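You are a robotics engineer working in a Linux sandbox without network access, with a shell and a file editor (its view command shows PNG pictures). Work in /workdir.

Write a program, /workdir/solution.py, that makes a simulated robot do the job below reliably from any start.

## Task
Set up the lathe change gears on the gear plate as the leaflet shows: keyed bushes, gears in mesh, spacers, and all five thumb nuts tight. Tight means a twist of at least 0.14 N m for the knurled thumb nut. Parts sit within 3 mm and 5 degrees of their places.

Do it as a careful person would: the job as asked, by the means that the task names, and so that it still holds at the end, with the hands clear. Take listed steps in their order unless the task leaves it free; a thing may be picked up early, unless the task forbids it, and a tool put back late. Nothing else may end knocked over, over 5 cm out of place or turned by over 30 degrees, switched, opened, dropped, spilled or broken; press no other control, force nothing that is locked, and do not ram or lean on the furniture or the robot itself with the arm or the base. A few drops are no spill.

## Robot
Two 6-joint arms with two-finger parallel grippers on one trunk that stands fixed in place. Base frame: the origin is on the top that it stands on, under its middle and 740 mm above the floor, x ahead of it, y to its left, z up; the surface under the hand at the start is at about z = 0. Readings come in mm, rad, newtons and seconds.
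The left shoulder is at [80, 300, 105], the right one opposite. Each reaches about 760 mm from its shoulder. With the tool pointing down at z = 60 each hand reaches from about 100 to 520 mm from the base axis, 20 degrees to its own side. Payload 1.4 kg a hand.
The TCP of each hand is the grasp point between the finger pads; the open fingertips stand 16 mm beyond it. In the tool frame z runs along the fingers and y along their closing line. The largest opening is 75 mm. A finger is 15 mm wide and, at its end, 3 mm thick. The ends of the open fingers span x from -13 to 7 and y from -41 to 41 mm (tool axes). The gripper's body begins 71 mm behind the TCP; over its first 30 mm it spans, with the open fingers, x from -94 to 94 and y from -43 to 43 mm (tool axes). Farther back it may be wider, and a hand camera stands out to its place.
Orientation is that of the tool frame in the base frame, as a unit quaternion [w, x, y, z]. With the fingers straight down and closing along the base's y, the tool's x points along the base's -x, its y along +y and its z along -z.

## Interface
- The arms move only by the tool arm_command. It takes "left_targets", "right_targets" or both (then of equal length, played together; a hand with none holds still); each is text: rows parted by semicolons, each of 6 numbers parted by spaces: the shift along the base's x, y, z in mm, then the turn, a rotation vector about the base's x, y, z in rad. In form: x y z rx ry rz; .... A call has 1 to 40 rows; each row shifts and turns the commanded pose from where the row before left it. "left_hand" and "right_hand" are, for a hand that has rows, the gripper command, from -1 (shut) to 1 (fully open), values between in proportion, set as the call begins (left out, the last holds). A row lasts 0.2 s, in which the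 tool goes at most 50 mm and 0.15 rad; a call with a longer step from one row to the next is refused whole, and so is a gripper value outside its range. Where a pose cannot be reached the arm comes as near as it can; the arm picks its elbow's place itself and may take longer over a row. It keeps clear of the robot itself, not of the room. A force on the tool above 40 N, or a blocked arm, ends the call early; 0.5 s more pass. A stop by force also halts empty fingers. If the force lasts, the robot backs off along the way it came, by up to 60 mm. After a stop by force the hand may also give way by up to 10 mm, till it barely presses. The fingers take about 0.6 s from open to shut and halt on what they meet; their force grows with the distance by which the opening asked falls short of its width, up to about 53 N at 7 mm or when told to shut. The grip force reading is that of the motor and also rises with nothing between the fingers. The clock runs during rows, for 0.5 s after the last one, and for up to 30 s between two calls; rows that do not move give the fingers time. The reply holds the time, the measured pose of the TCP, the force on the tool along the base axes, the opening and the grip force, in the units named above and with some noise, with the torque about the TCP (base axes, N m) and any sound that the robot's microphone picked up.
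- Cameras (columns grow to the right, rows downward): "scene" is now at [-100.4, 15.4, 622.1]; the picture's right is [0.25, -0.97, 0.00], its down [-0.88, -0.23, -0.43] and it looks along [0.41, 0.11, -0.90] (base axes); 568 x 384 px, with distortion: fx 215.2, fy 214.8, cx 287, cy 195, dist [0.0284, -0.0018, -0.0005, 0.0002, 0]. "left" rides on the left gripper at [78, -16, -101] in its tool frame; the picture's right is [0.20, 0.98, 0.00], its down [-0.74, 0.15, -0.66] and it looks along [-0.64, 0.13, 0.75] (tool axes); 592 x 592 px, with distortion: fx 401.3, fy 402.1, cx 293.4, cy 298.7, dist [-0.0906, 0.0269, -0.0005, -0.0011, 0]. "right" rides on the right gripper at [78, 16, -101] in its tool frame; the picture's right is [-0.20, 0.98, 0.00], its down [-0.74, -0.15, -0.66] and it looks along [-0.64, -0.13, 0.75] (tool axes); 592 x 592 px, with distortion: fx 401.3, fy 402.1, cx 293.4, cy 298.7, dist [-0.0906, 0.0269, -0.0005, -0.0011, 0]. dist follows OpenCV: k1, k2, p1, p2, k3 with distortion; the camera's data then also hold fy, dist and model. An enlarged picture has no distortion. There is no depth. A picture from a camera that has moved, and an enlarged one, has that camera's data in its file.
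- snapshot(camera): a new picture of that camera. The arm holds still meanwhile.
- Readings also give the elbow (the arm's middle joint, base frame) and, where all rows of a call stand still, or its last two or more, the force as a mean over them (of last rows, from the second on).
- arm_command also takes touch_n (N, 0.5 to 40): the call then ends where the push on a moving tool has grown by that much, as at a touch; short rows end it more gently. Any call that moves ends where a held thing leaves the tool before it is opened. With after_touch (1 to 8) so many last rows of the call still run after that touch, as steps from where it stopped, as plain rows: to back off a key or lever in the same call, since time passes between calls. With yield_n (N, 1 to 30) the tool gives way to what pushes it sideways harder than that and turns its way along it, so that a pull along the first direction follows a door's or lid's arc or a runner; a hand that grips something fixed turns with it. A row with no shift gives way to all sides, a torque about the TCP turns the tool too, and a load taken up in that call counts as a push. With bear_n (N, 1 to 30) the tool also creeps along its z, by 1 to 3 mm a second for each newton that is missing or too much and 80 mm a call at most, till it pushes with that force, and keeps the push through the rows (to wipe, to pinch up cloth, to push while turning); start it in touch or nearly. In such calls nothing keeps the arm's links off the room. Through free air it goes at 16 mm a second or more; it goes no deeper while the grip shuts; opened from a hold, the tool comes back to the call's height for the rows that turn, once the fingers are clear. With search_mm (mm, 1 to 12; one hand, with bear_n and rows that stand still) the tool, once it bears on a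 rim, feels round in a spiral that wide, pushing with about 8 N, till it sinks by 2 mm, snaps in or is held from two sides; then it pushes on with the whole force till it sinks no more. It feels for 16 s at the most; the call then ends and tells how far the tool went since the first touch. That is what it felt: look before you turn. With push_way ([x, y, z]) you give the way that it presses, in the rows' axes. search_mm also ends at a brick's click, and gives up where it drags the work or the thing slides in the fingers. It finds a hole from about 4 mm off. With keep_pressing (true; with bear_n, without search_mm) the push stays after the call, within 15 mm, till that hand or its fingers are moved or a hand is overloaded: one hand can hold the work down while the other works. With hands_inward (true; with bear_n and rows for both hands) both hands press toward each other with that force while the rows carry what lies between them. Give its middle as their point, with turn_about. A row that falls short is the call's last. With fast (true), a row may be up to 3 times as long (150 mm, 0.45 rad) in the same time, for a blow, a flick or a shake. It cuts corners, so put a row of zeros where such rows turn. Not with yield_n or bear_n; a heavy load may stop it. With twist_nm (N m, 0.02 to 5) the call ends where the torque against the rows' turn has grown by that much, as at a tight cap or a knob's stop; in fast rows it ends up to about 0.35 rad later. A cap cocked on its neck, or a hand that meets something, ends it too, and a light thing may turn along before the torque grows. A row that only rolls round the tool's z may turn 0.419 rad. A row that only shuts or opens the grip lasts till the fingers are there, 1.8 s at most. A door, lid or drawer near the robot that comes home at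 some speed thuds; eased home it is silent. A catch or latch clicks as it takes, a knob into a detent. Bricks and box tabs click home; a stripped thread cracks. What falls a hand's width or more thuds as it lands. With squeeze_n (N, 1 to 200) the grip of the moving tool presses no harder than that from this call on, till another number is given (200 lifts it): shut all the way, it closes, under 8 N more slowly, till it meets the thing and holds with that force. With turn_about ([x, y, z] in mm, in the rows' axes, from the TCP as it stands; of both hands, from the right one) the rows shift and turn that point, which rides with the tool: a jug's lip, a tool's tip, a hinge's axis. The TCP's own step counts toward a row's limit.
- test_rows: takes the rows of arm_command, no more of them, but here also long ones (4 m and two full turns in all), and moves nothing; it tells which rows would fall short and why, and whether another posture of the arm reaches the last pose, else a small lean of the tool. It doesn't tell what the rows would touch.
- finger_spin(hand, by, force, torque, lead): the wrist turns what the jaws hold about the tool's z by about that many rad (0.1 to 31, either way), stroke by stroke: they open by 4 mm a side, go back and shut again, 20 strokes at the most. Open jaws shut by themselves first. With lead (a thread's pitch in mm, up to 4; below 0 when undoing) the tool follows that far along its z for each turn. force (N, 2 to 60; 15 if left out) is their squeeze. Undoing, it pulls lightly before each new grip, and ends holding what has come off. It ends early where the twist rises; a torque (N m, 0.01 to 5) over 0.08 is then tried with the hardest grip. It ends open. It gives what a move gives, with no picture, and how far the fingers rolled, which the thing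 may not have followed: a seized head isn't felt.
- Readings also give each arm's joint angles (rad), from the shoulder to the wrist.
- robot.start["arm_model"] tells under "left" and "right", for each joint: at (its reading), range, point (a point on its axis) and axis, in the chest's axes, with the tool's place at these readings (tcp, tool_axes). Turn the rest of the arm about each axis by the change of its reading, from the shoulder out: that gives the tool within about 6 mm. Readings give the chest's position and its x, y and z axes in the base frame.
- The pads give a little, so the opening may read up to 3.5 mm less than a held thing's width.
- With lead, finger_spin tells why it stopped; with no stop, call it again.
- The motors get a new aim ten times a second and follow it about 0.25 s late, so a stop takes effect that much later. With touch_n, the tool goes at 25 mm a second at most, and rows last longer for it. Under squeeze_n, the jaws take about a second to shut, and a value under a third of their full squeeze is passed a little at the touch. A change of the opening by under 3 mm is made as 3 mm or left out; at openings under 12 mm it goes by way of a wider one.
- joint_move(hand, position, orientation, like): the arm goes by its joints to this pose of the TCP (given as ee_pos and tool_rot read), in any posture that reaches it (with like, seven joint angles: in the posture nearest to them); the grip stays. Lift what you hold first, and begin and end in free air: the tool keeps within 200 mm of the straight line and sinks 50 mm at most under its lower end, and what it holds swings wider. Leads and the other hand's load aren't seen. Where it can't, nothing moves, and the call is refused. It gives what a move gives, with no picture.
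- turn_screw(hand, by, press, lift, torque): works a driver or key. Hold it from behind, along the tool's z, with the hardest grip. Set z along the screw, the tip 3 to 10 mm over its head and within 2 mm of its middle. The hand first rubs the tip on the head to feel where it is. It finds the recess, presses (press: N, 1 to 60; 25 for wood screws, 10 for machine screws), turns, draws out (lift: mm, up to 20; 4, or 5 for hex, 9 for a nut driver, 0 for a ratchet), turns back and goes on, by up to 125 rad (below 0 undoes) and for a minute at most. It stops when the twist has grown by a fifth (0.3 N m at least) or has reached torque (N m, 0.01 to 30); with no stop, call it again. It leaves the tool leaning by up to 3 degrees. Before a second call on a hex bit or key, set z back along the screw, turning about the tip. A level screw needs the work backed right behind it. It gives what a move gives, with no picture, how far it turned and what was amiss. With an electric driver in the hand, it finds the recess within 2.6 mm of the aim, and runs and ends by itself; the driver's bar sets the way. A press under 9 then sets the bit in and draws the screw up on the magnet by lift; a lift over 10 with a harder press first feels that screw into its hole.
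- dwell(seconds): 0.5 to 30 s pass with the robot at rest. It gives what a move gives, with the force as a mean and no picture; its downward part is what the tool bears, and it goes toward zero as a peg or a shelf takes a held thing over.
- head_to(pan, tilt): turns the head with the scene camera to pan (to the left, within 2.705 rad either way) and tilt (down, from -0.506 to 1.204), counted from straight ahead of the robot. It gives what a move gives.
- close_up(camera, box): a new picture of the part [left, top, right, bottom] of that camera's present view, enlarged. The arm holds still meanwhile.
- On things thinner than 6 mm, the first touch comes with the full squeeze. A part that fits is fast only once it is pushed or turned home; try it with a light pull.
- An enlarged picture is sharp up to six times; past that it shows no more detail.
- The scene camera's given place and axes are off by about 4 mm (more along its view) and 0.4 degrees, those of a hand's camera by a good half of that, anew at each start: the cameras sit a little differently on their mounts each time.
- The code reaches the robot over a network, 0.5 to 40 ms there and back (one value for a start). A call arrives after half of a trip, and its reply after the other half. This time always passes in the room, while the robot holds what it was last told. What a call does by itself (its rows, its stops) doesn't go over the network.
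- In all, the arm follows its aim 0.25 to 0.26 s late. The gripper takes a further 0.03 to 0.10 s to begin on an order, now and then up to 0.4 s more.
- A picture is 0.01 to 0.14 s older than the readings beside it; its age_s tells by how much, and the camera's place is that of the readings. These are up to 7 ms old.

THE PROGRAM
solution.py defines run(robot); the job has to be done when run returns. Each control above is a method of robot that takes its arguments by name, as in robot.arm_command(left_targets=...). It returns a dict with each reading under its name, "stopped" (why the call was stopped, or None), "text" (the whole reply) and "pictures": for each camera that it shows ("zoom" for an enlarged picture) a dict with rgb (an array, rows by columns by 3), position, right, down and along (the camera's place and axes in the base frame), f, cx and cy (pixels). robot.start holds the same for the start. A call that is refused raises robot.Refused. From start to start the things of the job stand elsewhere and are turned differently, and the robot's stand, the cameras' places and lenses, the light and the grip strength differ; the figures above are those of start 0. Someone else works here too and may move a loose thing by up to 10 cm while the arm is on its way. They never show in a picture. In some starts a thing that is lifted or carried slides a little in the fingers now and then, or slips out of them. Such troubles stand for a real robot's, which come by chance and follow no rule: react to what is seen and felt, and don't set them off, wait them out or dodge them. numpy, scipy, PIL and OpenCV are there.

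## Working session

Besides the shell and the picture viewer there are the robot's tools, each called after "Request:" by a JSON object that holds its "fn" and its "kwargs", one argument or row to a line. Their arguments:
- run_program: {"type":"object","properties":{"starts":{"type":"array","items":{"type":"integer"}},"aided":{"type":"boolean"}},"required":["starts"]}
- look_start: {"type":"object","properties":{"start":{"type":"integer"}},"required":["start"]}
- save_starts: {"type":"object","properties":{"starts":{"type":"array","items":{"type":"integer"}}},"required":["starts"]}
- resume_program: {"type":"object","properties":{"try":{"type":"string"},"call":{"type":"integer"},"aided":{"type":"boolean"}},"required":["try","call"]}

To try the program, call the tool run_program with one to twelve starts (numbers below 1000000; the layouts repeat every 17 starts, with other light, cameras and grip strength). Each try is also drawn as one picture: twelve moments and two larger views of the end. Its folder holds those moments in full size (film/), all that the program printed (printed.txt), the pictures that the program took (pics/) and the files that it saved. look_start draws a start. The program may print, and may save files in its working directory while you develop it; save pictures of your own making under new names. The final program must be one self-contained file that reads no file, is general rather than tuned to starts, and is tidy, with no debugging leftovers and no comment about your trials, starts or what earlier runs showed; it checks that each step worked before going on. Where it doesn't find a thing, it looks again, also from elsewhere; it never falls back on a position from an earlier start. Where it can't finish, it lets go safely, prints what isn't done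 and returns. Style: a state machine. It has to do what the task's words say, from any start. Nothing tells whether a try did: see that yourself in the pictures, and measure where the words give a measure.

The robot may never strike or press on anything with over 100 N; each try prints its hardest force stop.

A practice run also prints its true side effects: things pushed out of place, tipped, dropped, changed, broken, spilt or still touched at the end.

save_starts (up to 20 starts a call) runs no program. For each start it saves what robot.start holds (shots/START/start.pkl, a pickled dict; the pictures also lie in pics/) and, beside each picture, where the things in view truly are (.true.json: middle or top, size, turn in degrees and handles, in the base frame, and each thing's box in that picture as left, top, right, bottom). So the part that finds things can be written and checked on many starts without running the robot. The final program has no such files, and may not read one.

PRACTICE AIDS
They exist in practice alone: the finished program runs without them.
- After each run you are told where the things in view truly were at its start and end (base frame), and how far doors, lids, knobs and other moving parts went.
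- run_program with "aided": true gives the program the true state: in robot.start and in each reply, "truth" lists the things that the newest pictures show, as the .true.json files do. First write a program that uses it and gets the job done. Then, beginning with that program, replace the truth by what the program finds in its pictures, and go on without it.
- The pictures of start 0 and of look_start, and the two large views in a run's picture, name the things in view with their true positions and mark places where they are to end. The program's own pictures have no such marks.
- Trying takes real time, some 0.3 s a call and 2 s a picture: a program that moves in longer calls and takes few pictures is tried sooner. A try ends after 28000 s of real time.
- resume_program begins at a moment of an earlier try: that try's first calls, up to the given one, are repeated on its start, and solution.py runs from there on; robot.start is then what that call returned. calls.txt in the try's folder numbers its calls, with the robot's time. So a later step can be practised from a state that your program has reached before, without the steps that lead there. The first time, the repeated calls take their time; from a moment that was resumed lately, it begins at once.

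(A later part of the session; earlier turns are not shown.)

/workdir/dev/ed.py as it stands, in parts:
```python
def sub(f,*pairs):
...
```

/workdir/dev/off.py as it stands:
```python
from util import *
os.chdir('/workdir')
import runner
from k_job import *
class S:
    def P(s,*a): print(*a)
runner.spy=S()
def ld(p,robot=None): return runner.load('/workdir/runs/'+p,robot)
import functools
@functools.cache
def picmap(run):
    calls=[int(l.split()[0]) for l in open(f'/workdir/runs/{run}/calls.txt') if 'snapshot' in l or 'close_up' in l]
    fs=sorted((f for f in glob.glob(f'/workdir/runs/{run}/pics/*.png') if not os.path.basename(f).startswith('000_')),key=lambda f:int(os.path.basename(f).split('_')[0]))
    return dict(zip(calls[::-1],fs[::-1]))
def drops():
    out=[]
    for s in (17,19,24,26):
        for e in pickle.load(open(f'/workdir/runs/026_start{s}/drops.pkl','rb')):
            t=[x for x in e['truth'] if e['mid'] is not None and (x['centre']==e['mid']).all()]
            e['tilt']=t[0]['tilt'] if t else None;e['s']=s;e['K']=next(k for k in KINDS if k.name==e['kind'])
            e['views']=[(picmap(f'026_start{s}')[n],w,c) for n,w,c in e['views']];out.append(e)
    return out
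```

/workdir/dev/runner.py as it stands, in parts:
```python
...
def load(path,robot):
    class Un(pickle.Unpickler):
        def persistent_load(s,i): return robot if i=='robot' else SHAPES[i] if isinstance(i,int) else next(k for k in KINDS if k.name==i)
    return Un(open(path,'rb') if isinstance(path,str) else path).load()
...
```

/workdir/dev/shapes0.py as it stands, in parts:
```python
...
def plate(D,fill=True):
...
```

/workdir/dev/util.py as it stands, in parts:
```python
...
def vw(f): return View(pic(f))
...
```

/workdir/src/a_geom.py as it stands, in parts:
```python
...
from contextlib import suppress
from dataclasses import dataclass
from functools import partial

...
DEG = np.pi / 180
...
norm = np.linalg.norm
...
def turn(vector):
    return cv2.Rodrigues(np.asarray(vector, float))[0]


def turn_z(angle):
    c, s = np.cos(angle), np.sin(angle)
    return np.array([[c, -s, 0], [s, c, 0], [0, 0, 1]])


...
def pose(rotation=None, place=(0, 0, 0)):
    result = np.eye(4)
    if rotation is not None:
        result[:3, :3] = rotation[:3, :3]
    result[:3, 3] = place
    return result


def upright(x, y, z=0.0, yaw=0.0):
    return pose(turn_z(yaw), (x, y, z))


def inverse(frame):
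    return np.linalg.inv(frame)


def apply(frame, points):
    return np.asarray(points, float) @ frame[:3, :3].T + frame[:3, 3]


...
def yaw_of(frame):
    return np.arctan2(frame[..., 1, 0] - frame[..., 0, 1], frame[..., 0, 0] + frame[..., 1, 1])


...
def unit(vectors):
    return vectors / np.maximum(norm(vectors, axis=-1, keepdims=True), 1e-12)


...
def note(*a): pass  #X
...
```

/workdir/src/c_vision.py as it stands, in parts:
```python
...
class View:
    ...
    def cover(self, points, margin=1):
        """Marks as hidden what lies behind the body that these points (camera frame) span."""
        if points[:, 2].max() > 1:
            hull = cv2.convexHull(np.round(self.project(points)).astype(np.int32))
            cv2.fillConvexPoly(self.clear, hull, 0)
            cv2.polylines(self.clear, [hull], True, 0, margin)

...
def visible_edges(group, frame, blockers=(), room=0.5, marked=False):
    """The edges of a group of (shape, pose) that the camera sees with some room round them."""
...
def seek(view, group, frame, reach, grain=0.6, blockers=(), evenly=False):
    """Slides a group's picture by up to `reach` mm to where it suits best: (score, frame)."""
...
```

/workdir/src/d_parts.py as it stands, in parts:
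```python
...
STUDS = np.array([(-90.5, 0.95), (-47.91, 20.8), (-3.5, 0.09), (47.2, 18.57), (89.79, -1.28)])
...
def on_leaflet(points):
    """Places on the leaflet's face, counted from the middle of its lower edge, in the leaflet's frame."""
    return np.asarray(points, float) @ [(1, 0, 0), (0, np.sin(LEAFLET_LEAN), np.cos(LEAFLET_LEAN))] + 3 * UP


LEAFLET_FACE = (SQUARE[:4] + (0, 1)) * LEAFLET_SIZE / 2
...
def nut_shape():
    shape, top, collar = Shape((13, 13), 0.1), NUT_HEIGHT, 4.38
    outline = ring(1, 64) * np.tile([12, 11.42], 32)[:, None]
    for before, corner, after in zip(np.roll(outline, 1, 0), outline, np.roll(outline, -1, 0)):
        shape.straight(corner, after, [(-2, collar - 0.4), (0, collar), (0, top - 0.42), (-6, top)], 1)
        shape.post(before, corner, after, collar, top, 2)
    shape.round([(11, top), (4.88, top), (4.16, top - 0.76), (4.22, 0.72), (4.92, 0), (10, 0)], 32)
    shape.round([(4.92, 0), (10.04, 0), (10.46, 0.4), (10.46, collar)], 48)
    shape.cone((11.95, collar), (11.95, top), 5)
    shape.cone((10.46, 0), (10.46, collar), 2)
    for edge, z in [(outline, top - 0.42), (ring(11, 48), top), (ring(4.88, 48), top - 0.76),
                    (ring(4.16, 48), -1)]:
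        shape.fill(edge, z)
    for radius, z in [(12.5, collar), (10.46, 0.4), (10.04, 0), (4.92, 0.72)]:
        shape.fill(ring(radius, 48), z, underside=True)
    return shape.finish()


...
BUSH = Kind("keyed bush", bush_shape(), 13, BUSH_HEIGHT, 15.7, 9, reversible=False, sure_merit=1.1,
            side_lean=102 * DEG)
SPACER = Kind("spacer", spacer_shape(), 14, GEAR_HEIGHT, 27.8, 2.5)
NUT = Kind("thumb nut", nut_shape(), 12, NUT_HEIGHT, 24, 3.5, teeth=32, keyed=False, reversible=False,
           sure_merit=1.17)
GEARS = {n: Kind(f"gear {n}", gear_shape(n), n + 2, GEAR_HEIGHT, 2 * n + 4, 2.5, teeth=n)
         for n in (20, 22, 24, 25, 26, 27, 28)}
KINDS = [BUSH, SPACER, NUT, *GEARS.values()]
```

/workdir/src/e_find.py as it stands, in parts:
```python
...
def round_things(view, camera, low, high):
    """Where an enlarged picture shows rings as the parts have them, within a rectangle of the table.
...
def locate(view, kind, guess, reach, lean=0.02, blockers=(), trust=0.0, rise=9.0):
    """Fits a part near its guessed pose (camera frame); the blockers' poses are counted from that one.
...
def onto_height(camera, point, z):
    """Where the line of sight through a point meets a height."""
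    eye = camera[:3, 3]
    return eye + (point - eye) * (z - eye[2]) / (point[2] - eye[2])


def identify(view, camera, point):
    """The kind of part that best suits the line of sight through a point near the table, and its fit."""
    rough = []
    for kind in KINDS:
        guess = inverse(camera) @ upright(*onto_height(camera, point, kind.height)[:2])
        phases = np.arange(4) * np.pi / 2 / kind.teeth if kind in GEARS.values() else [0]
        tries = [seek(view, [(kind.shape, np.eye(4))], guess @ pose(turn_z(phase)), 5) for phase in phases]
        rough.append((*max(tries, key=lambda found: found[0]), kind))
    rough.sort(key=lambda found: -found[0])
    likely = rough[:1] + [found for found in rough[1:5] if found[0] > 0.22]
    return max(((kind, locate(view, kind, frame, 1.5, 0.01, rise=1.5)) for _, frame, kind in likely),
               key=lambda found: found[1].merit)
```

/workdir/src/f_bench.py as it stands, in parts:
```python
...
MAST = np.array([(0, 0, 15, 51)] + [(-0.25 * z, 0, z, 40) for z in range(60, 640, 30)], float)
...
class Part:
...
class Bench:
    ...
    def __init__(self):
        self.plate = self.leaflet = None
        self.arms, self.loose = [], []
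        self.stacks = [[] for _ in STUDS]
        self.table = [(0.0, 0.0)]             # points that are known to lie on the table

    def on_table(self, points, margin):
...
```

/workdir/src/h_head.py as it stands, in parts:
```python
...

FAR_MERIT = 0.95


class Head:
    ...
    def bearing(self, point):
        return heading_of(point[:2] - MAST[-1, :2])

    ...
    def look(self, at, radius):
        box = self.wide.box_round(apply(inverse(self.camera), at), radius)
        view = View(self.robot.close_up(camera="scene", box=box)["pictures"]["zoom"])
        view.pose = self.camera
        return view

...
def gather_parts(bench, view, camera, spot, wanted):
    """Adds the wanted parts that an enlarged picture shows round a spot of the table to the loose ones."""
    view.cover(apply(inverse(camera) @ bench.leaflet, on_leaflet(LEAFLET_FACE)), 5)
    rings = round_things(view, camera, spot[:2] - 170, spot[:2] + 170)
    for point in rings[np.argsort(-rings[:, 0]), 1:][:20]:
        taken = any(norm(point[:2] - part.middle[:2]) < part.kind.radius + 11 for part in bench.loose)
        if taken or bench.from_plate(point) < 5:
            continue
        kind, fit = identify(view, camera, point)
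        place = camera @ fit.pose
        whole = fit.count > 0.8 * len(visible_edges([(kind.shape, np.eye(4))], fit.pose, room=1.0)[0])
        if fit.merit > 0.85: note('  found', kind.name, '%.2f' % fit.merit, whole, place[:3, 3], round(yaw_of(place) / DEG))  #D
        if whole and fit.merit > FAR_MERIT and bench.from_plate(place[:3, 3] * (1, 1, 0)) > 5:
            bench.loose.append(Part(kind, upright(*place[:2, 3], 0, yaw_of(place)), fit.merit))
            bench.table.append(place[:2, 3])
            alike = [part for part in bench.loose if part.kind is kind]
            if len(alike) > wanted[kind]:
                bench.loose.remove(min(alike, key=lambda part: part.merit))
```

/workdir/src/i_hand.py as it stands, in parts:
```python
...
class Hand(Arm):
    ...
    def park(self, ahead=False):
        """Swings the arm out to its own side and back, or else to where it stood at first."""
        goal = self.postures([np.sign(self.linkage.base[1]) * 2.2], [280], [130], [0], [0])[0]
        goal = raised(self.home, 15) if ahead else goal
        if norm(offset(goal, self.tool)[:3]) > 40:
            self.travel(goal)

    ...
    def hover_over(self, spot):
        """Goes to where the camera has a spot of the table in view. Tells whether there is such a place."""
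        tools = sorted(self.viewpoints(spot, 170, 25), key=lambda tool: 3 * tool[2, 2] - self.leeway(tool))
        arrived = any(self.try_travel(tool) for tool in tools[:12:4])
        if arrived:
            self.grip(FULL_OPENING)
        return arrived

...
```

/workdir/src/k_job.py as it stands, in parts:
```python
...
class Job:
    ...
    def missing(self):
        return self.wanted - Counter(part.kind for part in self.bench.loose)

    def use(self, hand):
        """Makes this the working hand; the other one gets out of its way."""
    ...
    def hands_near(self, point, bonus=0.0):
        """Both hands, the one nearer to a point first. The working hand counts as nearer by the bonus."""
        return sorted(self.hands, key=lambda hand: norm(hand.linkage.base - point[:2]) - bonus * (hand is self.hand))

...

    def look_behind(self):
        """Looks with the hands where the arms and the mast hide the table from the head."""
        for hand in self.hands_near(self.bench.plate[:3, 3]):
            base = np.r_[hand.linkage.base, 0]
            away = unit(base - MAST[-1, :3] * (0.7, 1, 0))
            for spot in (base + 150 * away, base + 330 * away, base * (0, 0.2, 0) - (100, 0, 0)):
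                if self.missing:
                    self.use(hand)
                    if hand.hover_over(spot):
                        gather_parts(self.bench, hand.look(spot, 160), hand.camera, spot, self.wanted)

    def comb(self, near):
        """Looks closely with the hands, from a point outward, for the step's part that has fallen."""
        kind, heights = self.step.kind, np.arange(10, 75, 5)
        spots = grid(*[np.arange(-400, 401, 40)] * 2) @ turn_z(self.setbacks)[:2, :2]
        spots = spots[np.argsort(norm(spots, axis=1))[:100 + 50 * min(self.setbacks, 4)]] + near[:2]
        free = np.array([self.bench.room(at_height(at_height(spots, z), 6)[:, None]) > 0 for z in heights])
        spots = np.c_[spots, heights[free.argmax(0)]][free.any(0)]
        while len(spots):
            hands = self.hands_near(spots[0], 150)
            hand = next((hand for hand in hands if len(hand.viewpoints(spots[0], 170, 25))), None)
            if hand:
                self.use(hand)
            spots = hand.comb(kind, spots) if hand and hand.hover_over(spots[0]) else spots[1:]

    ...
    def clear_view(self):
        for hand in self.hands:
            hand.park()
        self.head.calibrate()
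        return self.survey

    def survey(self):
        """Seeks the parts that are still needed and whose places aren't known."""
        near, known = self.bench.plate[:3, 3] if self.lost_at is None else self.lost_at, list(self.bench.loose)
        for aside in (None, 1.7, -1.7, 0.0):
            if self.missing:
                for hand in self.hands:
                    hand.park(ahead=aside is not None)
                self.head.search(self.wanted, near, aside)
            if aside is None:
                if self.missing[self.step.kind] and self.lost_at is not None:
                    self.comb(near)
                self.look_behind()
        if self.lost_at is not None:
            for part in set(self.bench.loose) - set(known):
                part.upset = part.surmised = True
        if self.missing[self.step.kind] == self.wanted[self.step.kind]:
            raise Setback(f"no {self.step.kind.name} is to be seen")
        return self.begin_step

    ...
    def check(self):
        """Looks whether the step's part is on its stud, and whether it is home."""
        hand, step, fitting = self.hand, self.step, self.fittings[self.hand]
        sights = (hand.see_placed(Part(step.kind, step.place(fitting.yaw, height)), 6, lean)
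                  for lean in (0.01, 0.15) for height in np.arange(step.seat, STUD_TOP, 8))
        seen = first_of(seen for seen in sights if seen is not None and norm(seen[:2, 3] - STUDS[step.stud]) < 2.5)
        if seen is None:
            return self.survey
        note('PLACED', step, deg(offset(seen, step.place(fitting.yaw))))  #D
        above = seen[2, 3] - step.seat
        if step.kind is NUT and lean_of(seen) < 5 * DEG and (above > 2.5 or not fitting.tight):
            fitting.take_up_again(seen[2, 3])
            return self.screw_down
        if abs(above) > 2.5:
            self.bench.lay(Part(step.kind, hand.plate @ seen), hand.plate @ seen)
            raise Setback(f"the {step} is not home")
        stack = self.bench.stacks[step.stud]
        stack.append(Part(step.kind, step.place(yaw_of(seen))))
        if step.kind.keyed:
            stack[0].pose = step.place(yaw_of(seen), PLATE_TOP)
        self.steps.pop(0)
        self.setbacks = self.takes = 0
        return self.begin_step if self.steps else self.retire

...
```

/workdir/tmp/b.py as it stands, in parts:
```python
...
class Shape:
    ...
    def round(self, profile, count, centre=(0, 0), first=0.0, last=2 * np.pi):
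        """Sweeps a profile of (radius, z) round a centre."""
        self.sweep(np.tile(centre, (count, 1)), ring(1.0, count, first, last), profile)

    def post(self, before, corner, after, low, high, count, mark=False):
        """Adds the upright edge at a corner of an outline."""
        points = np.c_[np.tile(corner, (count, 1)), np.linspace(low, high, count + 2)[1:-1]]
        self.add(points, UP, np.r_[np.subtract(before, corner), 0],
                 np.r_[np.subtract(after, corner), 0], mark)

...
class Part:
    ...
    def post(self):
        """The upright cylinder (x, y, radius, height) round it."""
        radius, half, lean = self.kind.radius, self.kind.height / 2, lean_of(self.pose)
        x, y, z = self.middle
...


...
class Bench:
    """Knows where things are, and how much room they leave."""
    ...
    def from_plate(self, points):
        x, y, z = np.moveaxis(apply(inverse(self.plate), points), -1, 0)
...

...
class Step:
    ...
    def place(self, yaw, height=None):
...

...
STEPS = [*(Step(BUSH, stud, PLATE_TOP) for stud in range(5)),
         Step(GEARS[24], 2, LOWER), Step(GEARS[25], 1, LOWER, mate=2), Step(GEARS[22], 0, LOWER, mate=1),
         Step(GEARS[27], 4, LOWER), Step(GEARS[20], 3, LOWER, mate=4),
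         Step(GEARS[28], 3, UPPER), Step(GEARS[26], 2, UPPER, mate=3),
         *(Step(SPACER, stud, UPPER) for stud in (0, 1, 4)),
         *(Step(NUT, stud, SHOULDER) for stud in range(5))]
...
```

View /workdir/tmp/m.png

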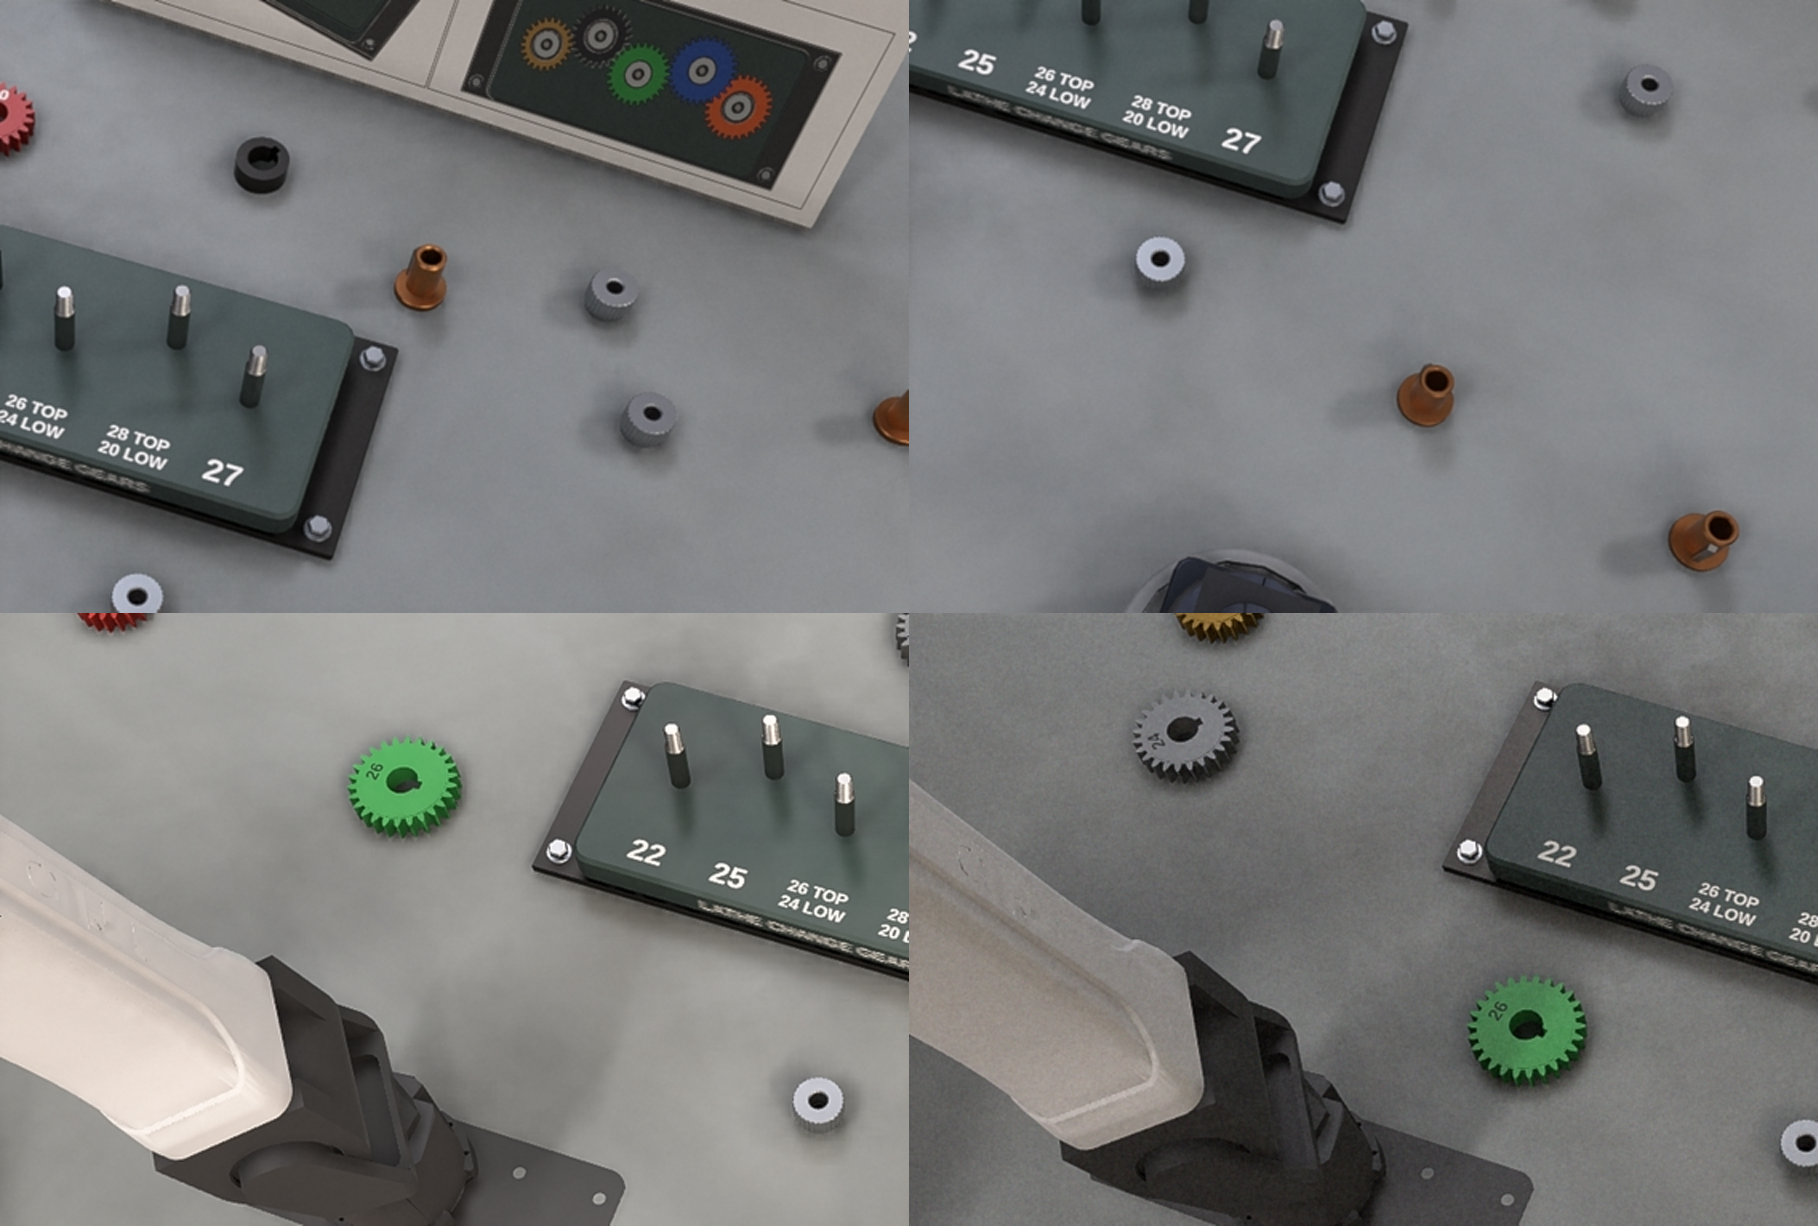

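```bash
cd /workdir; grep -A16 "def nut_shape" runs/026_start17/src/d_parts.py; grep -n "^NUT = " -A1 runs/026_start17/src/d_parts.py; cat src/b_shape.py; for r in runs/0{2[5-9],30}_*; do [ -f $r/log.txt ] && echo $(basename $r) $(awk '/begin_step/{exit} /found/' $r/log.txt | grep -v 'thumb nut' | grep True | sed 's/.*found //; s/keyed //; s/gear /g/' | awk '{k=$1; if(k ~ /^g/){ if($2>m[k]) m[k]=$2} else if ($2>0.95) {o=o" "substr(k,1,1)$2}} END{for(k in m) printf "%s:%s ",k,m[k]; print o}') ; done | sort -t_ -k2 -u | cut -c1-200
```

```text
def nut_shape():
    shape, top = Shape((13, 13), 0.1), NUT_HEIGHT
    outline = ring(1, 64) * np.tile([12, 11.3], 32)[:, None]
    for corner, after in zip(outline, np.roll(outline, -1, 0)):
        shape.straight(corner, after, [(-3, 1.7), (0, 1.7), (0, top - 0.7), (-6, top)], 1)
    shape.round([(11, top), (4.88, top), (4.16, top - 0.88), (4.16, 0)], 32)
    shape.cone((11.95, 1), (11.95, top), 6)
    for edge, z in [(outline, top - 0.7), (ring(10.8, 48), top), (ring(4.88, 48), top - 0.88),
                    (ring(4.16, 48), -1)]:
        shape.fill(edge, z)
    return shape.finish()


@dataclass(eq=False)
class Kind:
    name: str
    shape: Shape
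151:NUT = Kind("thumb nut", nut_shape(), 12, NUT_HEIGHT, 24, 3.5, teeth=32, keyed=False)
152-GEARS = {n: Kind(f"gear {n}", gear_shape(n), n + 2, GEAR_HEIGHT, 2 * n + 4, 2.5, teeth=n)
from a_geom import *
# ---------------------------------------------------------------- shapes


class Shape:
    """The edges of a thing, with maps of its upper and lower side that tell what it hides.

    An edge point has a place, a direction and a vector across each of the two faces that meet there.
    """

    def __init__(self, half_size, cell):
        self.samples, self.marks, self.cones = [], [], []
        self.half_size, self.cell = np.array(half_size, float), cell
        columns, rows = np.ceil(2 * self.half_size / cell).astype(int) + 1
        self.heights = np.full((rows, columns), -1.0, np.float32)
        self.floors = np.zeros_like(self.heights)
        self.top = 0.0

    def add(self, points, ways, one_side, other_side, mark=False):
        """Adds edge points. Marked ones tell which way round the thing is."""
        self.samples.append(np.stack(np.broadcast_arrays(points, ways, one_side, other_side), 1))
        self.marks.append(np.full(len(points), mark))

    def sweep(self, points, normals, profile, mark=False):
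        """Adds the inner corners of a profile of (outward, z) that runs along an outline."""
        layers = [at_height(points + out * normals, z) for out, z in profile]
        ways = at_height(normals[:, ::-1] * (-1, 1), 0)
        for before, here, after in zip(layers, layers[1:], layers[2:]):
            self.add(here, ways, before - here, after - here, mark)

    def straight(self, start, end, profile, count, mark=False):
        """Sweeps a profile along a line whose outward side is its right."""
        way = np.subtract(end, start, dtype=float)
        shares = (np.arange(count)[:, None] + 1.0) / (count + 1)
        self.sweep(start + shares * way, np.tile(unit(way[::-1] * (1, -1)), (count, 1)), profile, mark)

    def round(self, profile, count, centre=(0, 0), first=0.0, last=2 * np.pi):
        """Sweeps a profile of (radius, z) round a centre."""
        self.sweep(np.tile(centre, (count, 1)), ring(1.0, count, first, last), profile)

    def post(self, before, corner, after, low, high, count, mark=False):
        """Adds the upright edge at a corner of an outline."""
        points = np.c_[np.tile(corner, (count, 1)), np.linspace(low, high, count + 2)[1:-1]]
        self.add(points, UP, np.r_[np.subtract(before, corner), 0],
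                 np.r_[np.subtract(after, corner), 0], mark)

    def wire(self, corners, spacing):
        """Adds a line through corners that shows from every side."""
        for start, end in zip(corners, corners[1:]):
            points = np.linspace(start, end, int(4 + norm(end - start) / spacing))[1:-1]
            self.add(points, unit(end - start), UP + 0.3, UP + 0.3)

    def cone(self, low, high, count, centre=(0, 0)):
        """Adds the outline of a round face from (radius, z) low to (radius, z) high."""
        for radius, z in np.linspace(low, high, count + 2)[1:-1]:
            self.cones.append((*centre, z, radius, (high[0] - low[0]) / (high[1] - low[1])))

    def fill(self, outline, z, underside=False):
        cells = np.round((np.asarray(outline) + self.half_size) / self.cell * 16)
        cv2.fillPoly(self.floors if underside else self.heights, [cells.astype(np.int32)], float(z), shift=4)
        self.top = max(self.top, z)

    def finish(self):
        self.heights = cv2.erode(self.heights, np.ones((3, 3)))
        self.floors = cv2.dilate(self.floors, np.ones((3, 3)))
        self.samples = np.concatenate(self.samples)
        self.cones = np.reshape(self.cones, (-1, 5))
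        self.marks = np.concatenate(self.marks + [np.zeros(2 * len(self.cones), bool)])
        return self

    def edges(self, eye):
        """All edge points, their directions and how far the next edge seems to be from each."""
        points, ways, one_side, other_side = self.samples.transpose(1, 0, 2)
        across = unit(np.cross(points - eye, ways))
        one, other = (one_side * across).sum(1), (other_side * across).sum(1)
        found = [(points, ways, np.where(one * other > 0, np.inf, np.minimum(abs(one), abs(other))))]
        centres, radii, slopes = self.cones[:, :3], self.cones[:, 3], self.cones[:, 4]
        away = eye - centres
        spread = (radii + slopes * away[:, 2]) / np.maximum(norm(away[:, :2], axis=1), 1e-6)
        for side in (-1, 1):
            angles = np.arctan2(away[:, 1], away[:, 0]) + side * np.arccos(np.clip(spread, -1, 1))
            rays = np.c_[np.cos(angles), np.sin(angles), 0 * angles]
            found.append((centres + rays * radii[:, None], unit(rays * slopes[:, None] + UP),
                          np.where(abs(spread) < 0.5, np.inf, 0)))
        return [np.concatenate(column) for column in zip(*found)]

    def hides(self, points, eye):
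        """Which of the points this thing hides from the eye (all in its own frame)."""
        rays = unit(eye - points)
        rays[abs(rays) < 1e-9] = 1e-9
        low = (np.r_[-self.half_size, 0] - points) / rays
        high = (np.r_[self.half_size, self.top] - points) / rays
        enter = np.maximum(np.minimum(low, high).max(1), 0.3)
        leave = np.maximum(low, high).min(1)
        hidden = leave > enter
        shares = np.linspace(0, 1, 28) ** 1.6
        along = enter[hidden, None] + shares * (leave - enter)[hidden, None]
        probes = points[hidden, None] + along[..., None] * rays[hidden, None]
        columns, rows = np.round((probes[..., :2] + self.half_size) / self.cell).astype(int).transpose(2, 0, 1)
        z = probes[..., 2]
        hidden[hidden] = ((self.heights[rows, columns] > z + 0.1) & (self.floors[rows, columns] < z)).any(1)
        return hidden
026_start17 g20:1.26 g22:1.67 g24:1.25 g25:1.32 g26:1.31 g27:1.20 g28:1.30 b1.47 s1.71 s1.75 s1.74 b1.43 b1.35 b1.35 b1.44
027_start17 g20:1.29 g22:1.66 g24:1.25 g25:1.32 g26:1.32 g27:1.19 g28:1.28 b1.44 s1.72 s1.73 s1.73 b1.38 b1.40 b1.32 b1.46
027_start19 g20:1.46 g22:1.46 g24:1.33 g25:1.29 g26:1.39 g27:1.47 g28:1.49 b1.53 b1.42 b1.43 s1.82 b1.49 s1.75 s1.79 b1.41
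025_start19 g20:1.47 g22:1.47 g24:1.33 g25:1.30 g26:1.39 g27:1.45 g28:1.47 b1.55 b1.45 b1.44 s1.82 b1.46 s1.76 s1.80 b1.32
026_start19 g20:1.48 g22:1.45 g24:1.30 g25:1.26 g26:1.38 g27:1.43 g28:1.46 b1.53 b1.44 b1.42 s1.82 b1.50 s1.80 s1.79 b1.35
025_start20 g20:1.49 g22:1.28 g24:1.41 g25:1.41 g26:1.40 g27:1.46 g28:1.43 b1.49 b1.40 b1.47 s1.81 s1.79 b1.44 s1.83 b1.40
025_start21 g20:1.25 g22:1.26 g24:1.14 g25:1.31 g26:1.36 g27:1.24 g28:1.31 b1.54 s1.75 b1.42 s1.70 b1.59 b1.48 b1.28 s1.70
027_start24 g20:1.47 g22:1.55 g24:1.45 g25:1.42 g26:1.45 g27:1.46 g28:1.47 b1.52 s1.77 b1.18 b1.45 b1.40 b1.44 s1.84 s1.81
025_start24 g20:1.47 g22:1.56 g24:1.47 g25:1.42 g26:1.46 g27:1.45 g28:1.49 b1.52 s1.74 b1.16 b1.49 b1.40 b1.45 s1.80 s1.80
026_start24 g20:1.47 g22:1.57 g24:1.45 g25:1.43 g26:1.45 g27:1.44 g28:1.50 b1.51 s1.73 b1.18 b1.50 b1.45 b1.46 s1.82 s1.81
027_start26 g20:1.32 g22:1.34 g24:1.41 g25:1.38 g26:1.33 g27:1.39 g28:1.36 s1.73 s1.79 b1.60 b1.55 b1.55 s1.65 s1.60 b1.59 b1.53
025_start26 g20:1.34 g22:1.35 g24:1.38 g25:1.38 g26:1.33 g27:1.40 g28:1.34 s1.78 s1.77 b1.57 b1.59 b1.57 s1.65 b1.49 b1.59
026_start26 g20:1.34 g22:1.37 g24:1.40 g25:1.42 g26:1.34 g27:1.38 g28:1.35 s1.77 s1.77 b1.59 b1.53 b1.55 s1.65 s1.56 b1.57 b1.50
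025_start33 g20:1.37 g22:1.30 g24:1.21 g25:1.40 g26:1.25 g27:1.27 g28:1.36 b1.46 b1.52 b1.55 b1.57 b1.56 s1.75 s1.80 s1.60
028_start36 g20:1.45 g22:1.48 g24:1.27 g25:1.28 g26:1.36 g27:1.43 g28:1.44 b1.49 b1.32 b1.37 s1.78 b1.46 s1.71 s1.62 b1.29
029_start37 g20:1.47 g22:1.36 g24:1.44 g25:1.39 g26:1.37 g27:1.49 g28:1.43 b1.38 b1.43 b1.41 s1.74 b1.37 s1.71 s1.81 b1.37
028_start38 g20:1.25 g22:1.21 g24:1.15 g25:1.31 g26:1.37 g27:1.31 g28:1.35 b1.52 b1.46 s1.77 s1.69 b1.56 b1.45 b1.27 s1.69
028_start39 g20:1.28 g22:1.28 g24:1.30 g25:1.32 g27:1.39 g28:1.38 b1.36 s1.71 b1.43 b1.44 s1.71 b1.40 b1.40 s1.80 s0.97
029_start40 g20:1.39 g22:1.36 g24:1.28 g25:1.25 g26:1.39 g27:1.43 g28:1.35 b1.47 b1.34 b1.50 s1.74 b1.44 s1.76 b1.54 s1.76
029_start42 g20:1.41 g22:1.52 g24:1.28 g25:1.41 g26:1.29 g27:1.40 g28:1.33 b1.44 s1.84 b1.47 b1.53 b1.55 b1.41 s1.76 s1.67
028_start45 g20:1.37 g22:1.63 g24:1.12 g25:1.43 g26:1.35 g27:1.22 g28:1.32 b1.49 b1.39 b1.57 s1.73 b1.48 s1.70 s1.77 b1.47
029_start46 g20:1.27 g22:1.50 g24:1.41 g25:1.44 g26:1.35 g27:1.33 g28:1.44 b1.53 b1.54 b1.52 s1.76 s1.69 b1.55 s1.76 b1.46
028_start47 g20:1.31 g22:1.32 g24:1.20 g25:1.30 g26:1.24 g27:1.15 g28:1.31 b1.53 b1.45 s1.78 b1.53 b1.46 b1.47 s1.64 s1.69
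029_start48 g20:1.36 g22:1.32 g24:1.45 g25:1.43 g26:1.23 g27:1.47 g28:1.39 b1.51 b1.60 b1.52 b1.53 s1.70 s1.75 b1.44 s1.76
028_start49 g20:1.46 g22:1.34 g24:1.43 g25:1.43 g26:1.35 g27:1.47 g28:1.34 b1.49 b1.58 s1.81 b1.48 s1.73 b1.45 s1.67 b1.48
030_start53 g20:1.50 g22:1.50 g24:1.34 g25:1.38 g26:1.42 g27:1.45 g28:1.49 b1.53 b1.38 b1.46 s1.83 b1.48 s1.73 s1.65 b1.44
030_start54 g20:1.47 g22:1.33 g24:1.40 g25:1.35 g26:1.38 g27:1.46 g28:1.41 b1.44 s1.81 b1.39 b1.42 s1.80 b1.43 b1.45 s1.60
030_start55 g20:1.29 g22:1.24 g24:1.13 g25:1.38 g26:1.40 g27:1.20 g28:1.38 b1.53 b1.47 s1.80 s1.75 b1.59 b1.43 b1.39 s1.70
029_start56 g20:1.37 g22:1.33 g24:1.36 g25:1.40 g26:1.55 g27:1.43 g28:1.41 b1.39 s1.73 b1.52 s1.67 b1.53 b1.50 b1.46 s1.81
030_start57 g20:1.35 g22:1.31 g24:1.34 g25:1.34 g26:1.34 g27:1.39 g28:1.31 b1.41 b1.26 b1.41 s1.71 b1.38 s1.73 b1.49 s1.71
030_start62 g20:1.40 g22:1.47 g24:1.13 g25:1.43 g26:1.38 g27:1.30 g28:1.32 b1.48 b1.63 b1.36 s1.76 b1.54 s1.72 s1.73 b1.53
030_start64 g20:1.37 g22:1.36 g24:1.38 g25:1.39 g26:1.27 g27:1.27 g28:1.39 b1.48 b1.47 b1.56 s1.76 b1.58 b1.58 s1.68 s1.28
030_start66 g20:1.44 g22:1.29 g24:1.34 g25:1.42 g26:1.29 g27:1.40 g28:1.28 b1.53 b1.43 s1.81 b1.40 s1.71 b1.36 s1.69 b1.40 s1.00
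030_start73 g20:1.29 g22:1.28 g24:1.33 g25:1.36 g26:1.52 g27:1.38 g28:1.36 b1.37 s1.72 b1.51 s1.73 b1.42 b1.44 b1.45 s1.80 s0.98
```

```bash
cd /workdir; ls shots | tr '\n' ' '; ls shots/0 shots/0/pics; python - <<'EOF'
import json
d=json.load(open('/workdir/shots/8/pics/000_scene.true.json'))
print(type(d), str(d)[:700])
EOF
ls dev
```

```text
0 1 10 11 12 13 14 15 16 2 3 4 5 6 7 8 9 shots/0:
pics
start.pkl

shots/0/pics:
000_left.json
000_left.png
000_left.true.json
000_right.json
000_right.png
000_right.true.json
000_scene.json
000_scene.png
000_scene.true.json
<class 'dict'> {'time_s': 0.0, 'things': [{'name': 'keyed bush', 'centre': [398.0, -231.0, 14.0], 'size': [26.0, 25.0, 27.0], 'yaw': -74.0, 'tilt': 0, 'foot_top_z': [0.0, 27.0], 'box': [394, 205, 404, 215]}, {'name': 'change gear', 'centre': [171.0, 349.0, 6.0], 'size': [48.0, 48.0, 11.0], 'yaw': -7.0, 'tilt': 0, 'foot_top_z': [0.0, 11.0], 'box': [196, 229, 204, 240]}, {'name': 'gear spacer', 'centre': [254.0, -332.0, 6.0], 'size': [27.0, 28.0, 11.0], 'yaw': -65.0, 'tilt': 0, 'foot_top_z': [0.0, 11.0], 'box': [434, 255, 448, 267]}, {'name': 'keyed bush', 'centre': [397.0, 9.0, 14.0], 'size': [26.0, 25.0, 27.0], 'yaw': 54.0, 'tilt': 0, 'foot_top_z': [0.0, 27.0], 'box': [318, 192, 326, 201]}, {'name': 'chang
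__pycache__
a1.py
a2.py
a3.py
a4.py
a5.py
a6.py
a7.py
a8.py
a9.py
b1.py
b2.py
b3.py
b4.py
base.py
build.py
bundle.py
c1.py
c2.py
drop.py
e_.py
ed.py
f2.py
f3.py
f4.py
feas.py
fix.pkl
kin0.py
l1.py
l2.py
l3.py
l4.py
l5.py
l6.py
l7.py
lay.py
lint.py
m1.py
n1.py
n2.py
off.py
p1.py
p2.py
parts0.py
q1.py
q2.py
r1.py
rec.py
runner.py
seq.py
shapes0.py
sk.py
st.py
stray.py
stub.py
stub_nut.py
t_.py
util.py
```

```bash
cd /workdir/dev; cat lay.py | head -30; cat seq.py | head -30
```

```text
from off import *
L={}
for i in range(17):
    s=start(i);v=View(s['pictures']['scene']);pl=v.pose@find_plate(v).pose;lf=v.pose@find_leaflet(v,pl).pose
    P=[]
    if os.path.exists(f'tmp/parts{i}.pkl'): P=[(n,p[:2],0.) for n,m,p in pickle.load(open(f'tmp/parts{i}.pkl','rb')) if m>1]
    for f in glob.glob(f'shots/{i}/pics/*.true.json'):
        for t in json.load(open(f))['things']:
            n={'keyed bush':'keyed bush','gear spacer':'spacer','knurled thumb nut':'thumb nut'}.get(t['name'])
            if t['name']=='change gear': n='gear %d'%min(GEARS,key=lambda k:abs(2*k+4-max(t['size'][:2])))
            if n:
                P=[q for q in P if norm(q[1]-t["centre"][:2])>30]+[(n,np.array(t['centre'][:2]),t['yaw']*DEG)]
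    L[i]=(pl,lf,P);print(i,len(P),end='; ')
pickle.dump(L,open('tmp/layouts.pkl','wb'))
from feas import *
import g_arm
for i in (map(int,sys.argv[1:]) if sys.argv[1:] else range(17)):
    job=mk(i);b=job.bench;job.use=lambda h:setattr(job,'hand',h);out=[]
    runner.spy.P=lambda *a:None
    while job.steps:
        job.begin_step();job.key_known=True;st=job.step
        try:
            if job.choose()==job.survey: raise KeyError
        except KeyError: print(i,st,'absent')
        except Setback as e: print(i,st,'FAIL',e);b.loose.remove(next(p for p in b.loose if p.kind is st.kind))
        else:
            q=job.plan;b.loose.remove(q.part)
            room=q.hand.room(q.tool[None],q.opening,q.part)[0]
            if q.effort>8.5 or room<5 or q.opening-q.span<10: print(' ',i,st,q.part.pose[:2,3].round(),'%.1f'%q.effort,q.hand.side,'tilt %.2f room %.0f'%(tilt_of(q.tool),room),q.opening-q.span,q.way)
        f=job.fittings[job.hand]
        if st.kind is BUSH:
            f=min(job.fittings.values(),key=lambda f:f.effort(grasps_of(BUSH)).min());yaw=f.headings[0]-np.pi-yaw_of(b.plate)
        else: yaw=yaw_of(b.stacks[st.stud][0].pose)
        b.stacks[st.stud].append(Part(st.kind,st.place(yaw)));job.steps.pop(0)
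```

```bash
cd /workdir/dev; cat > far.py <<'EOF'
from off import *
from dataclasses import replace
L=pickle.load(open('tmp/layouts.pkl','rb'))
def survey_views(run):
    pm=picmap(run);calls=[l.split() for l in open(f'runs/{run}/calls.txt')]
    k=[i for i,c in enumerate(calls) if c[3]=='head_to'][3]+3
    for c in calls[k:]:
        if c[3]=='arm_command': break
        if c[3]=='close_up': yield int(c[0]),vw(pm[int(c[0])])
def cands(run):
    pl,lf,P=L[int(run.split('start')[1])%17];b=Bench();b.plate=pl
    for n,v in survey_views(run):
        cam=v.pose;c=onto_height(cam,cam[:3,3]+cam[:3,:3]@np.r_[(v.size/2-v.centre)/v.focal,1],0)
        v.cover(apply(inverse(cam)@lf,on_leaflet(LEAFLET_FACE)),15)
        r=round_things(v,cam,c[:2]-170,c[:2]+170)
        for row in r[np.argsort(-r[:,0])][:20]:
            if b.from_plate(row[1:]*(1,1,0))<5: continue
            d=[norm(p[1]-row[1:3]) for p in P];i=int(np.argmin(d))
            if 13<=d[i]<40: continue
            yield n,v,row,(i if d[i]<13 else None),(P[i][0] if d[i]<13 else None)
EOF
cat > t_.py <<'EOF'
from far import *
import d_parts,inspect
src=inspect.getsource(nut_shape)
def variant(s):
    g=dict(vars(d_parts));exec(s,g);return replace(NUT,shape=g['nut_shape']())
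A=variant(src.replace("        shape.post(before, corner, after, collar, top, 2)\n",""))
B=replace(variant(src.replace("        shape.post(before, corner, after, collar, top, 2)\n","").replace('[12, 11.42]','[11.8, 11.8]')),teeth=0)
for run in ['031_start178','030_start57','029_start40','028_start45','030_start66','031_start171','031_start172','028_start39']:
    best={};false=[]
    for n,v,row,i,name in cands(run):
        g=inverse(v.pose)@upright(*onto_height(v.pose,row[1:],15)[:2]);m=[]
        for K in (NUT,A,B):
            s,fr=seek(v,[(K.shape,I)],g,5)
            if s<.15: m.append(0);continue
            f=locate(v,K,fr,1.5,.01,rise=1.5)
            m.append(f.merit*(f.count>.8*len(visible_edges([(K.shape,I)],f.pose,room=1.)[0])))
        if name=='thumb nut': best[i]=np.maximum(best.get(i,0),m)
        elif name is None: false.append(m+list(row[:3]))
    false=np.array(false)
    print(run,'\n',np.array(list(best.values())).T,'\nfalse',len(false),false[np.argsort(-false[:,2])][:3],flush=True)
EOF
time python t_.py
```

```text
031_start178 
 [[1.06 0.99]
 [1.28 1.22]
 [1.42 1.33]] 
false 22 [[   1.1     1.23    1.36    0.79  437.29 -345.1 ]
 [   1.      1.19    1.34    0.64  439.44 -348.12]
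 [   0.98    1.16    1.3     0.67  439.12 -348.04]]
030_start57 
 [[0.95 0.98]
 [1.09 1.17]
 [1.24 1.31]] 
false 22 [[   1.      1.19    1.32    0.81  500.14 -151.63]
 [   0.94    1.14    1.31    0.84  500.75 -151.51]
 [   0.97    1.14    1.31    0.82  500.78 -151.14]]
029_start40 
 [[1.06 1.09]
 [1.24 1.25]
 [1.38 1.39]] 
false 15 [[   1.12    1.3     1.42    0.85  483.6  -157.4 ]
 [   1.1     1.31    1.39    0.86  483.02 -157.39]
 [   1.04    1.24    1.35    0.89  483.35 -158.14]]
028_start45 
 [[1.1  1.01]
 [1.32 1.19]
 [1.45 1.37]] 
false 21 [[  1.09   1.32   1.5    0.97 357.84 263.49]
 [  1.06   1.3    1.49   0.97 357.06 263.78]
 [  1.07   1.31   1.47   0.97 356.87 263.06]]
030_start66 
 [[0.96]
 [1.13]
 [1.27]] 
false 16 [[   1.17    1.39    1.56    0.95  162.93 -265.3 ]
 [   1.1     1.34    1.54    0.51  162.29 -263.95]
 [   1.1     1.32    1.49    0.94  163.05 -265.4 ]]
031_start171 
 [[1.09 1.13 0.97]
 [1.3  1.31 1.1 ]
 [1.45 1.45 1.24]] 
false 17 [[   0.9     1.07    1.27    0.83  397.85 -173.42]
 [   0.92    1.09    1.26    0.81  351.1   -61.36]
 [   0.92    1.1     1.25    0.78  350.85  -61.42]]
031_start172 
 [[0.87 0.84 1.18 1.19 1.18]
 [1.02 0.98 1.43 1.39 1.41]
 [1.16 1.14 1.58 1.55 1.6 ]] 
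false 10 [[   0.58    0.59    0.71    0.62  777.43 -599.61]
 [   0.51    0.61    0.69    0.61  -85.81 -796.9 ]
 [   0.56    0.59    0.66    0.49  113.7  -350.37]]
028_start39 
 [] 
false 29 [[  0.94   1.17   1.33   0.89 407.61 -23.23]
 [  0.94   1.16   1.32   0.89 408.19 -23.55]
 [  0.9    1.13   1.27   0.87 408.26 -22.55]]
real	2m0.684s
user	1m57.870s
sys	0m0.820s
```

```bash
cd /workdir/dev; cat > e_.py <<'EOF'
from ed import sub
sub('a_geom.py','from dataclasses import dataclass\n','from dataclasses import dataclass, replace\n')
sub('d_parts.py','def nut_shape():','def nut_shape(ribbed=True):',
'np.tile([12, 11.42], 32)[:, None]','np.resize([12, 11.42] if ribbed else 11.8, (64, 1))',
'        shape.post(before, corner, after, collar, top, 2)\n','        if ribbed:\n            shape.post(before, corner, after, collar, top, 2)\n',
'KINDS = [BUSH, SPACER, NUT, *GEARS.values()]','''KINDS = [BUSH, SPACER, NUT, *GEARS.values()]
# From afar the ribs of a nut are too fine to show.
FROM_AFAR = {kind: replace(kind, shape=nut_shape(ribbed=False), teeth=0) if kind is NUT else kind for kind in KINDS}''')
sub('e_find.py',
'tries = [seek(view, [(kind.shape, np.eye(4))], guess @ pose(turn_z(phase)), 5) for phase in phases]',
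'group = [(FROM_AFAR[kind].shape, np.eye(4))]\n        tries = [seek(view, group, guess @ pose(turn_z(phase)), 5) for phase in phases]',
'locate(view, kind, frame, 1.5, 0.01, rise=1.5)','locate(view, FROM_AFAR[kind], frame, 1.5, 0.01, rise=1.5)')
sub('f_bench.py','''        self.stacks = [[] for _ in STUDS]
''','''        self.stacks = [[] for _ in STUDS]
        self.doubtful = []                    # what looked somewhat like a part from afar
''')
sub('h_head.py','FAR_MERIT = 0.95\n','FAR_MERIT, DOUBTFUL_MERIT = 0.97, 0.72\n',
('        whole = fit.count','            bench.table.append'),
'''        part = Part(kind, upright(*place[:2, 3], 0, yaw_of(place)), fit.merit)
        whole = fit.count > 0.8 * len(visible_edges([(FROM_AFAR[kind].shape, np.eye(4))], fit.pose, room=1.0)[0])
        if fit.merit > 0.8: note('  found', kind.name, '%.2f' % fit.merit, whole, place[:3, 3], round(yaw_of(place) / DEG))  #D
        if fit.merit < DOUBTFUL_MERIT or bench.from_plate(part.pose[:3, 3]) < 5:
            continue
        if fit.merit < FAR_MERIT or not whole:
            bench.doubtful.append(part)
        else:
            bench.loose.append(part)
''',
'''            alike = [part for part in bench.loose if part.kind is kind]
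''','''            alike = [other for other in bench.loose if other.kind is kind]
''','key=lambda part: part.merit))','key=lambda other: other.merit))')
sub('k_job.py',('    def look_behind(self):','    def comb(self, near):'),
'''    def gather_with(self, hand, spot):
        self.use(hand)
        if hand.hover_over(spot):
            gather_parts(self.bench, hand.look(spot, 160), hand.camera, spot, self.wanted)

    def look_closer(self):
        """Looks with the hands at what looked somewhat like a missing part."""
        spots = []
        for part in sorted(self.bench.doubtful, key=lambda part: -part.merit):
            if self.missing[part.kind] and len(spots) < 8 and all(norm(part.middle - spot) > 30 for spot in spots):
                spots.append(part.middle)
                self.gather_with(self.hands_near(part.middle)[0], part.middle)
        self.bench.doubtful.clear()

    def look_behind(self):
        """Looks with the hands where the arms and the mast hide the table from the head."""
        for hand in self.hands_near(self.bench.plate[:3, 3]):
            base = np.r_[hand.linkage.base, 0]
            away = unit(base - MAST[-1, :3] * (0.7, 1, 0))
            for spot in (base + 150 * away, base + 330 * away, base * (0, 0.2, 0) - (100, 0, 0)):
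                if self.missing:
                    self.gather_with(hand, spot)

''',
'''                self.look_behind()
''','''                self.look_closer()
                self.look_behind()
''',
'''        self.setbacks = self.takes = 0
        return''','''        self.setbacks, self.takes, self.lost_at = 0, 0, None
        return''',
'''                hand.park()
        return None
''','''                hand.park()
        with suppress(Exception):
            self.head.turn(self.head.bearing(self.bench.plate[:3, 3]), 1.05)
        return None
''')
EOF
python e_.py; sed -n '/^def gather_parts/,$p' ../src/h_head.py; cat > t_.py <<'EOF'
from far import *
runs=sys.argv[1:]
for run in runs:
    pl,lf,P=L[int(run.split('start')[1])%17];b=Bench();b.plate=pl;b.leaflet=lf
    runner.spy.P=lambda *a:None
    for n,v in survey_views(run):
        cam=v.pose;c=onto_height(cam,cam[:3,3]+cam[:3,:3]@np.r_[(v.size/2-v.centre)/v.focal,1],0)
        gather_parts(b,v,cam,c,Counter({k:9 for k in KINDS}))
    w=Counter(s.kind for s in STEPS);h=Counter(p.kind for p in b.loose)
    print(run,'missing',[k.name for k in (w-h).elements()],'extra',[(k.name,round(min(p.merit for p in b.loose if p.kind is k),2)) for k in (h-w).elements()],'nuts',np.array([p.merit for p in b.loose if p.kind is NUT]),
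      'doubt',[(p.kind.name[-3:],round(float(p.merit),2)) for p in b.doubtful if all(norm(p.middle-q.middle)>20 for q in b.loose)],flush=True)
EOF
(python t_.py 031_start178 030_start57 029_start40 028_start45 031_start180 031_start183 > /tmp/o1 &  python t_.py 030_start66 031_start171 031_start172 028_start39 031_start177 031_start182 > /tmp/o2; wait); cat /tmp/o1 /tmp/o2
```

```text
def gather_parts(bench, view, camera, spot, wanted):
    """Adds the wanted parts that an enlarged picture shows round a spot of the table to the loose ones."""
    view.cover(apply(inverse(camera) @ bench.leaflet, on_leaflet(LEAFLET_FACE)), 5)
    rings = round_things(view, camera, spot[:2] - 170, spot[:2] + 170)
    for point in rings[np.argsort(-rings[:, 0]), 1:][:20]:
        taken = any(norm(point[:2] - part.middle[:2]) < part.kind.radius + 11 for part in bench.loose)
        if taken or bench.from_plate(point) < 5:
            continue
        kind, fit = identify(view, camera, point)
        place = camera @ fit.pose
        part = Part(kind, upright(*place[:2, 3], 0, yaw_of(place)), fit.merit)
        whole = fit.count > 0.8 * len(visible_edges([(FROM_AFAR[kind].shape, np.eye(4))], fit.pose, room=1.0)[0])
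        if fit.merit > 0.8: note('  found', kind.name, '%.2f' % fit.merit, whole, place[:3, 3], round(yaw_of(place) / DEG))  #D
        if fit.merit < DOUBTFUL_MERIT or bench.from_plate(part.pose[:3, 3]) < 5:
            continue
        if fit.merit < FAR_MERIT or not whole:
            bench.doubtful.append(part)
        else:
            bench.loose.append(part)
            bench.table.append(place[:2, 3])
            alike = [other for other in bench.loose if other.kind is kind]
            if len(alike) > wanted[kind]:
                bench.loose.remove(min(alike, key=lambda other: other.merit))
031_start178 missing ['gear 26'] extra [] nuts [1.29 1.33 1.2  1.16 1.3 ] doubt [('cer', 0.75)]
030_start57 missing ['gear 24', 'gear 25'] extra [] nuts [1.21 1.31 1.06 1.12 1.22] doubt [('nut', 0.75)]
029_start40 missing ['gear 24', 'gear 25'] extra [] nuts [1.36 1.42 1.28 1.17 1.28] doubt []
028_start45 missing ['gear 22'] extra [] nuts [1.44 1.39 1.28 1.32 1.37] doubt [('nut', 0.75)]
031_start180 missing [] extra [] nuts [1.5  1.56 1.45 1.56 1.64] doubt []
031_start183 missing ['spacer'] extra [] nuts [1.48 1.42 1.51 1.55 1.49] doubt [('nut', 0.73)]
030_start66 missing ['keyed bush', 'gear 27'] extra [] nuts [1.41 1.37 1.26 1.22 1.39] doubt [('cer', 0.81), ('nut', 1.04), ('cer', 0.93)]
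031_start171 missing ['gear 25', 'gear 27'] extra [] nuts [1.45 1.39 1.19 1.21 1.15] doubt []
031_start172 missing [] extra [] nuts [1.11 1.14 1.44 1.55 1.56] doubt [('cer', 0.77), ('cer', 0.78)]
028_start39 missing ['gear 20', 'gear 26'] extra [('thumb nut', np.float64(0.97)), ('thumb nut', np.float64(0.97))] nuts [1.37 1.22 0.97 1.32 0.98 1.15 1.49] doubt []
031_start177 missing [] extra [] nuts [1.4  1.51 1.45 1.57 1.52] doubt []
031_start182 missing ['gear 20'] extra [] nuts [1.42 1.34 1.34 1.38 1.23] doubt [('cer', 0.74)]
```

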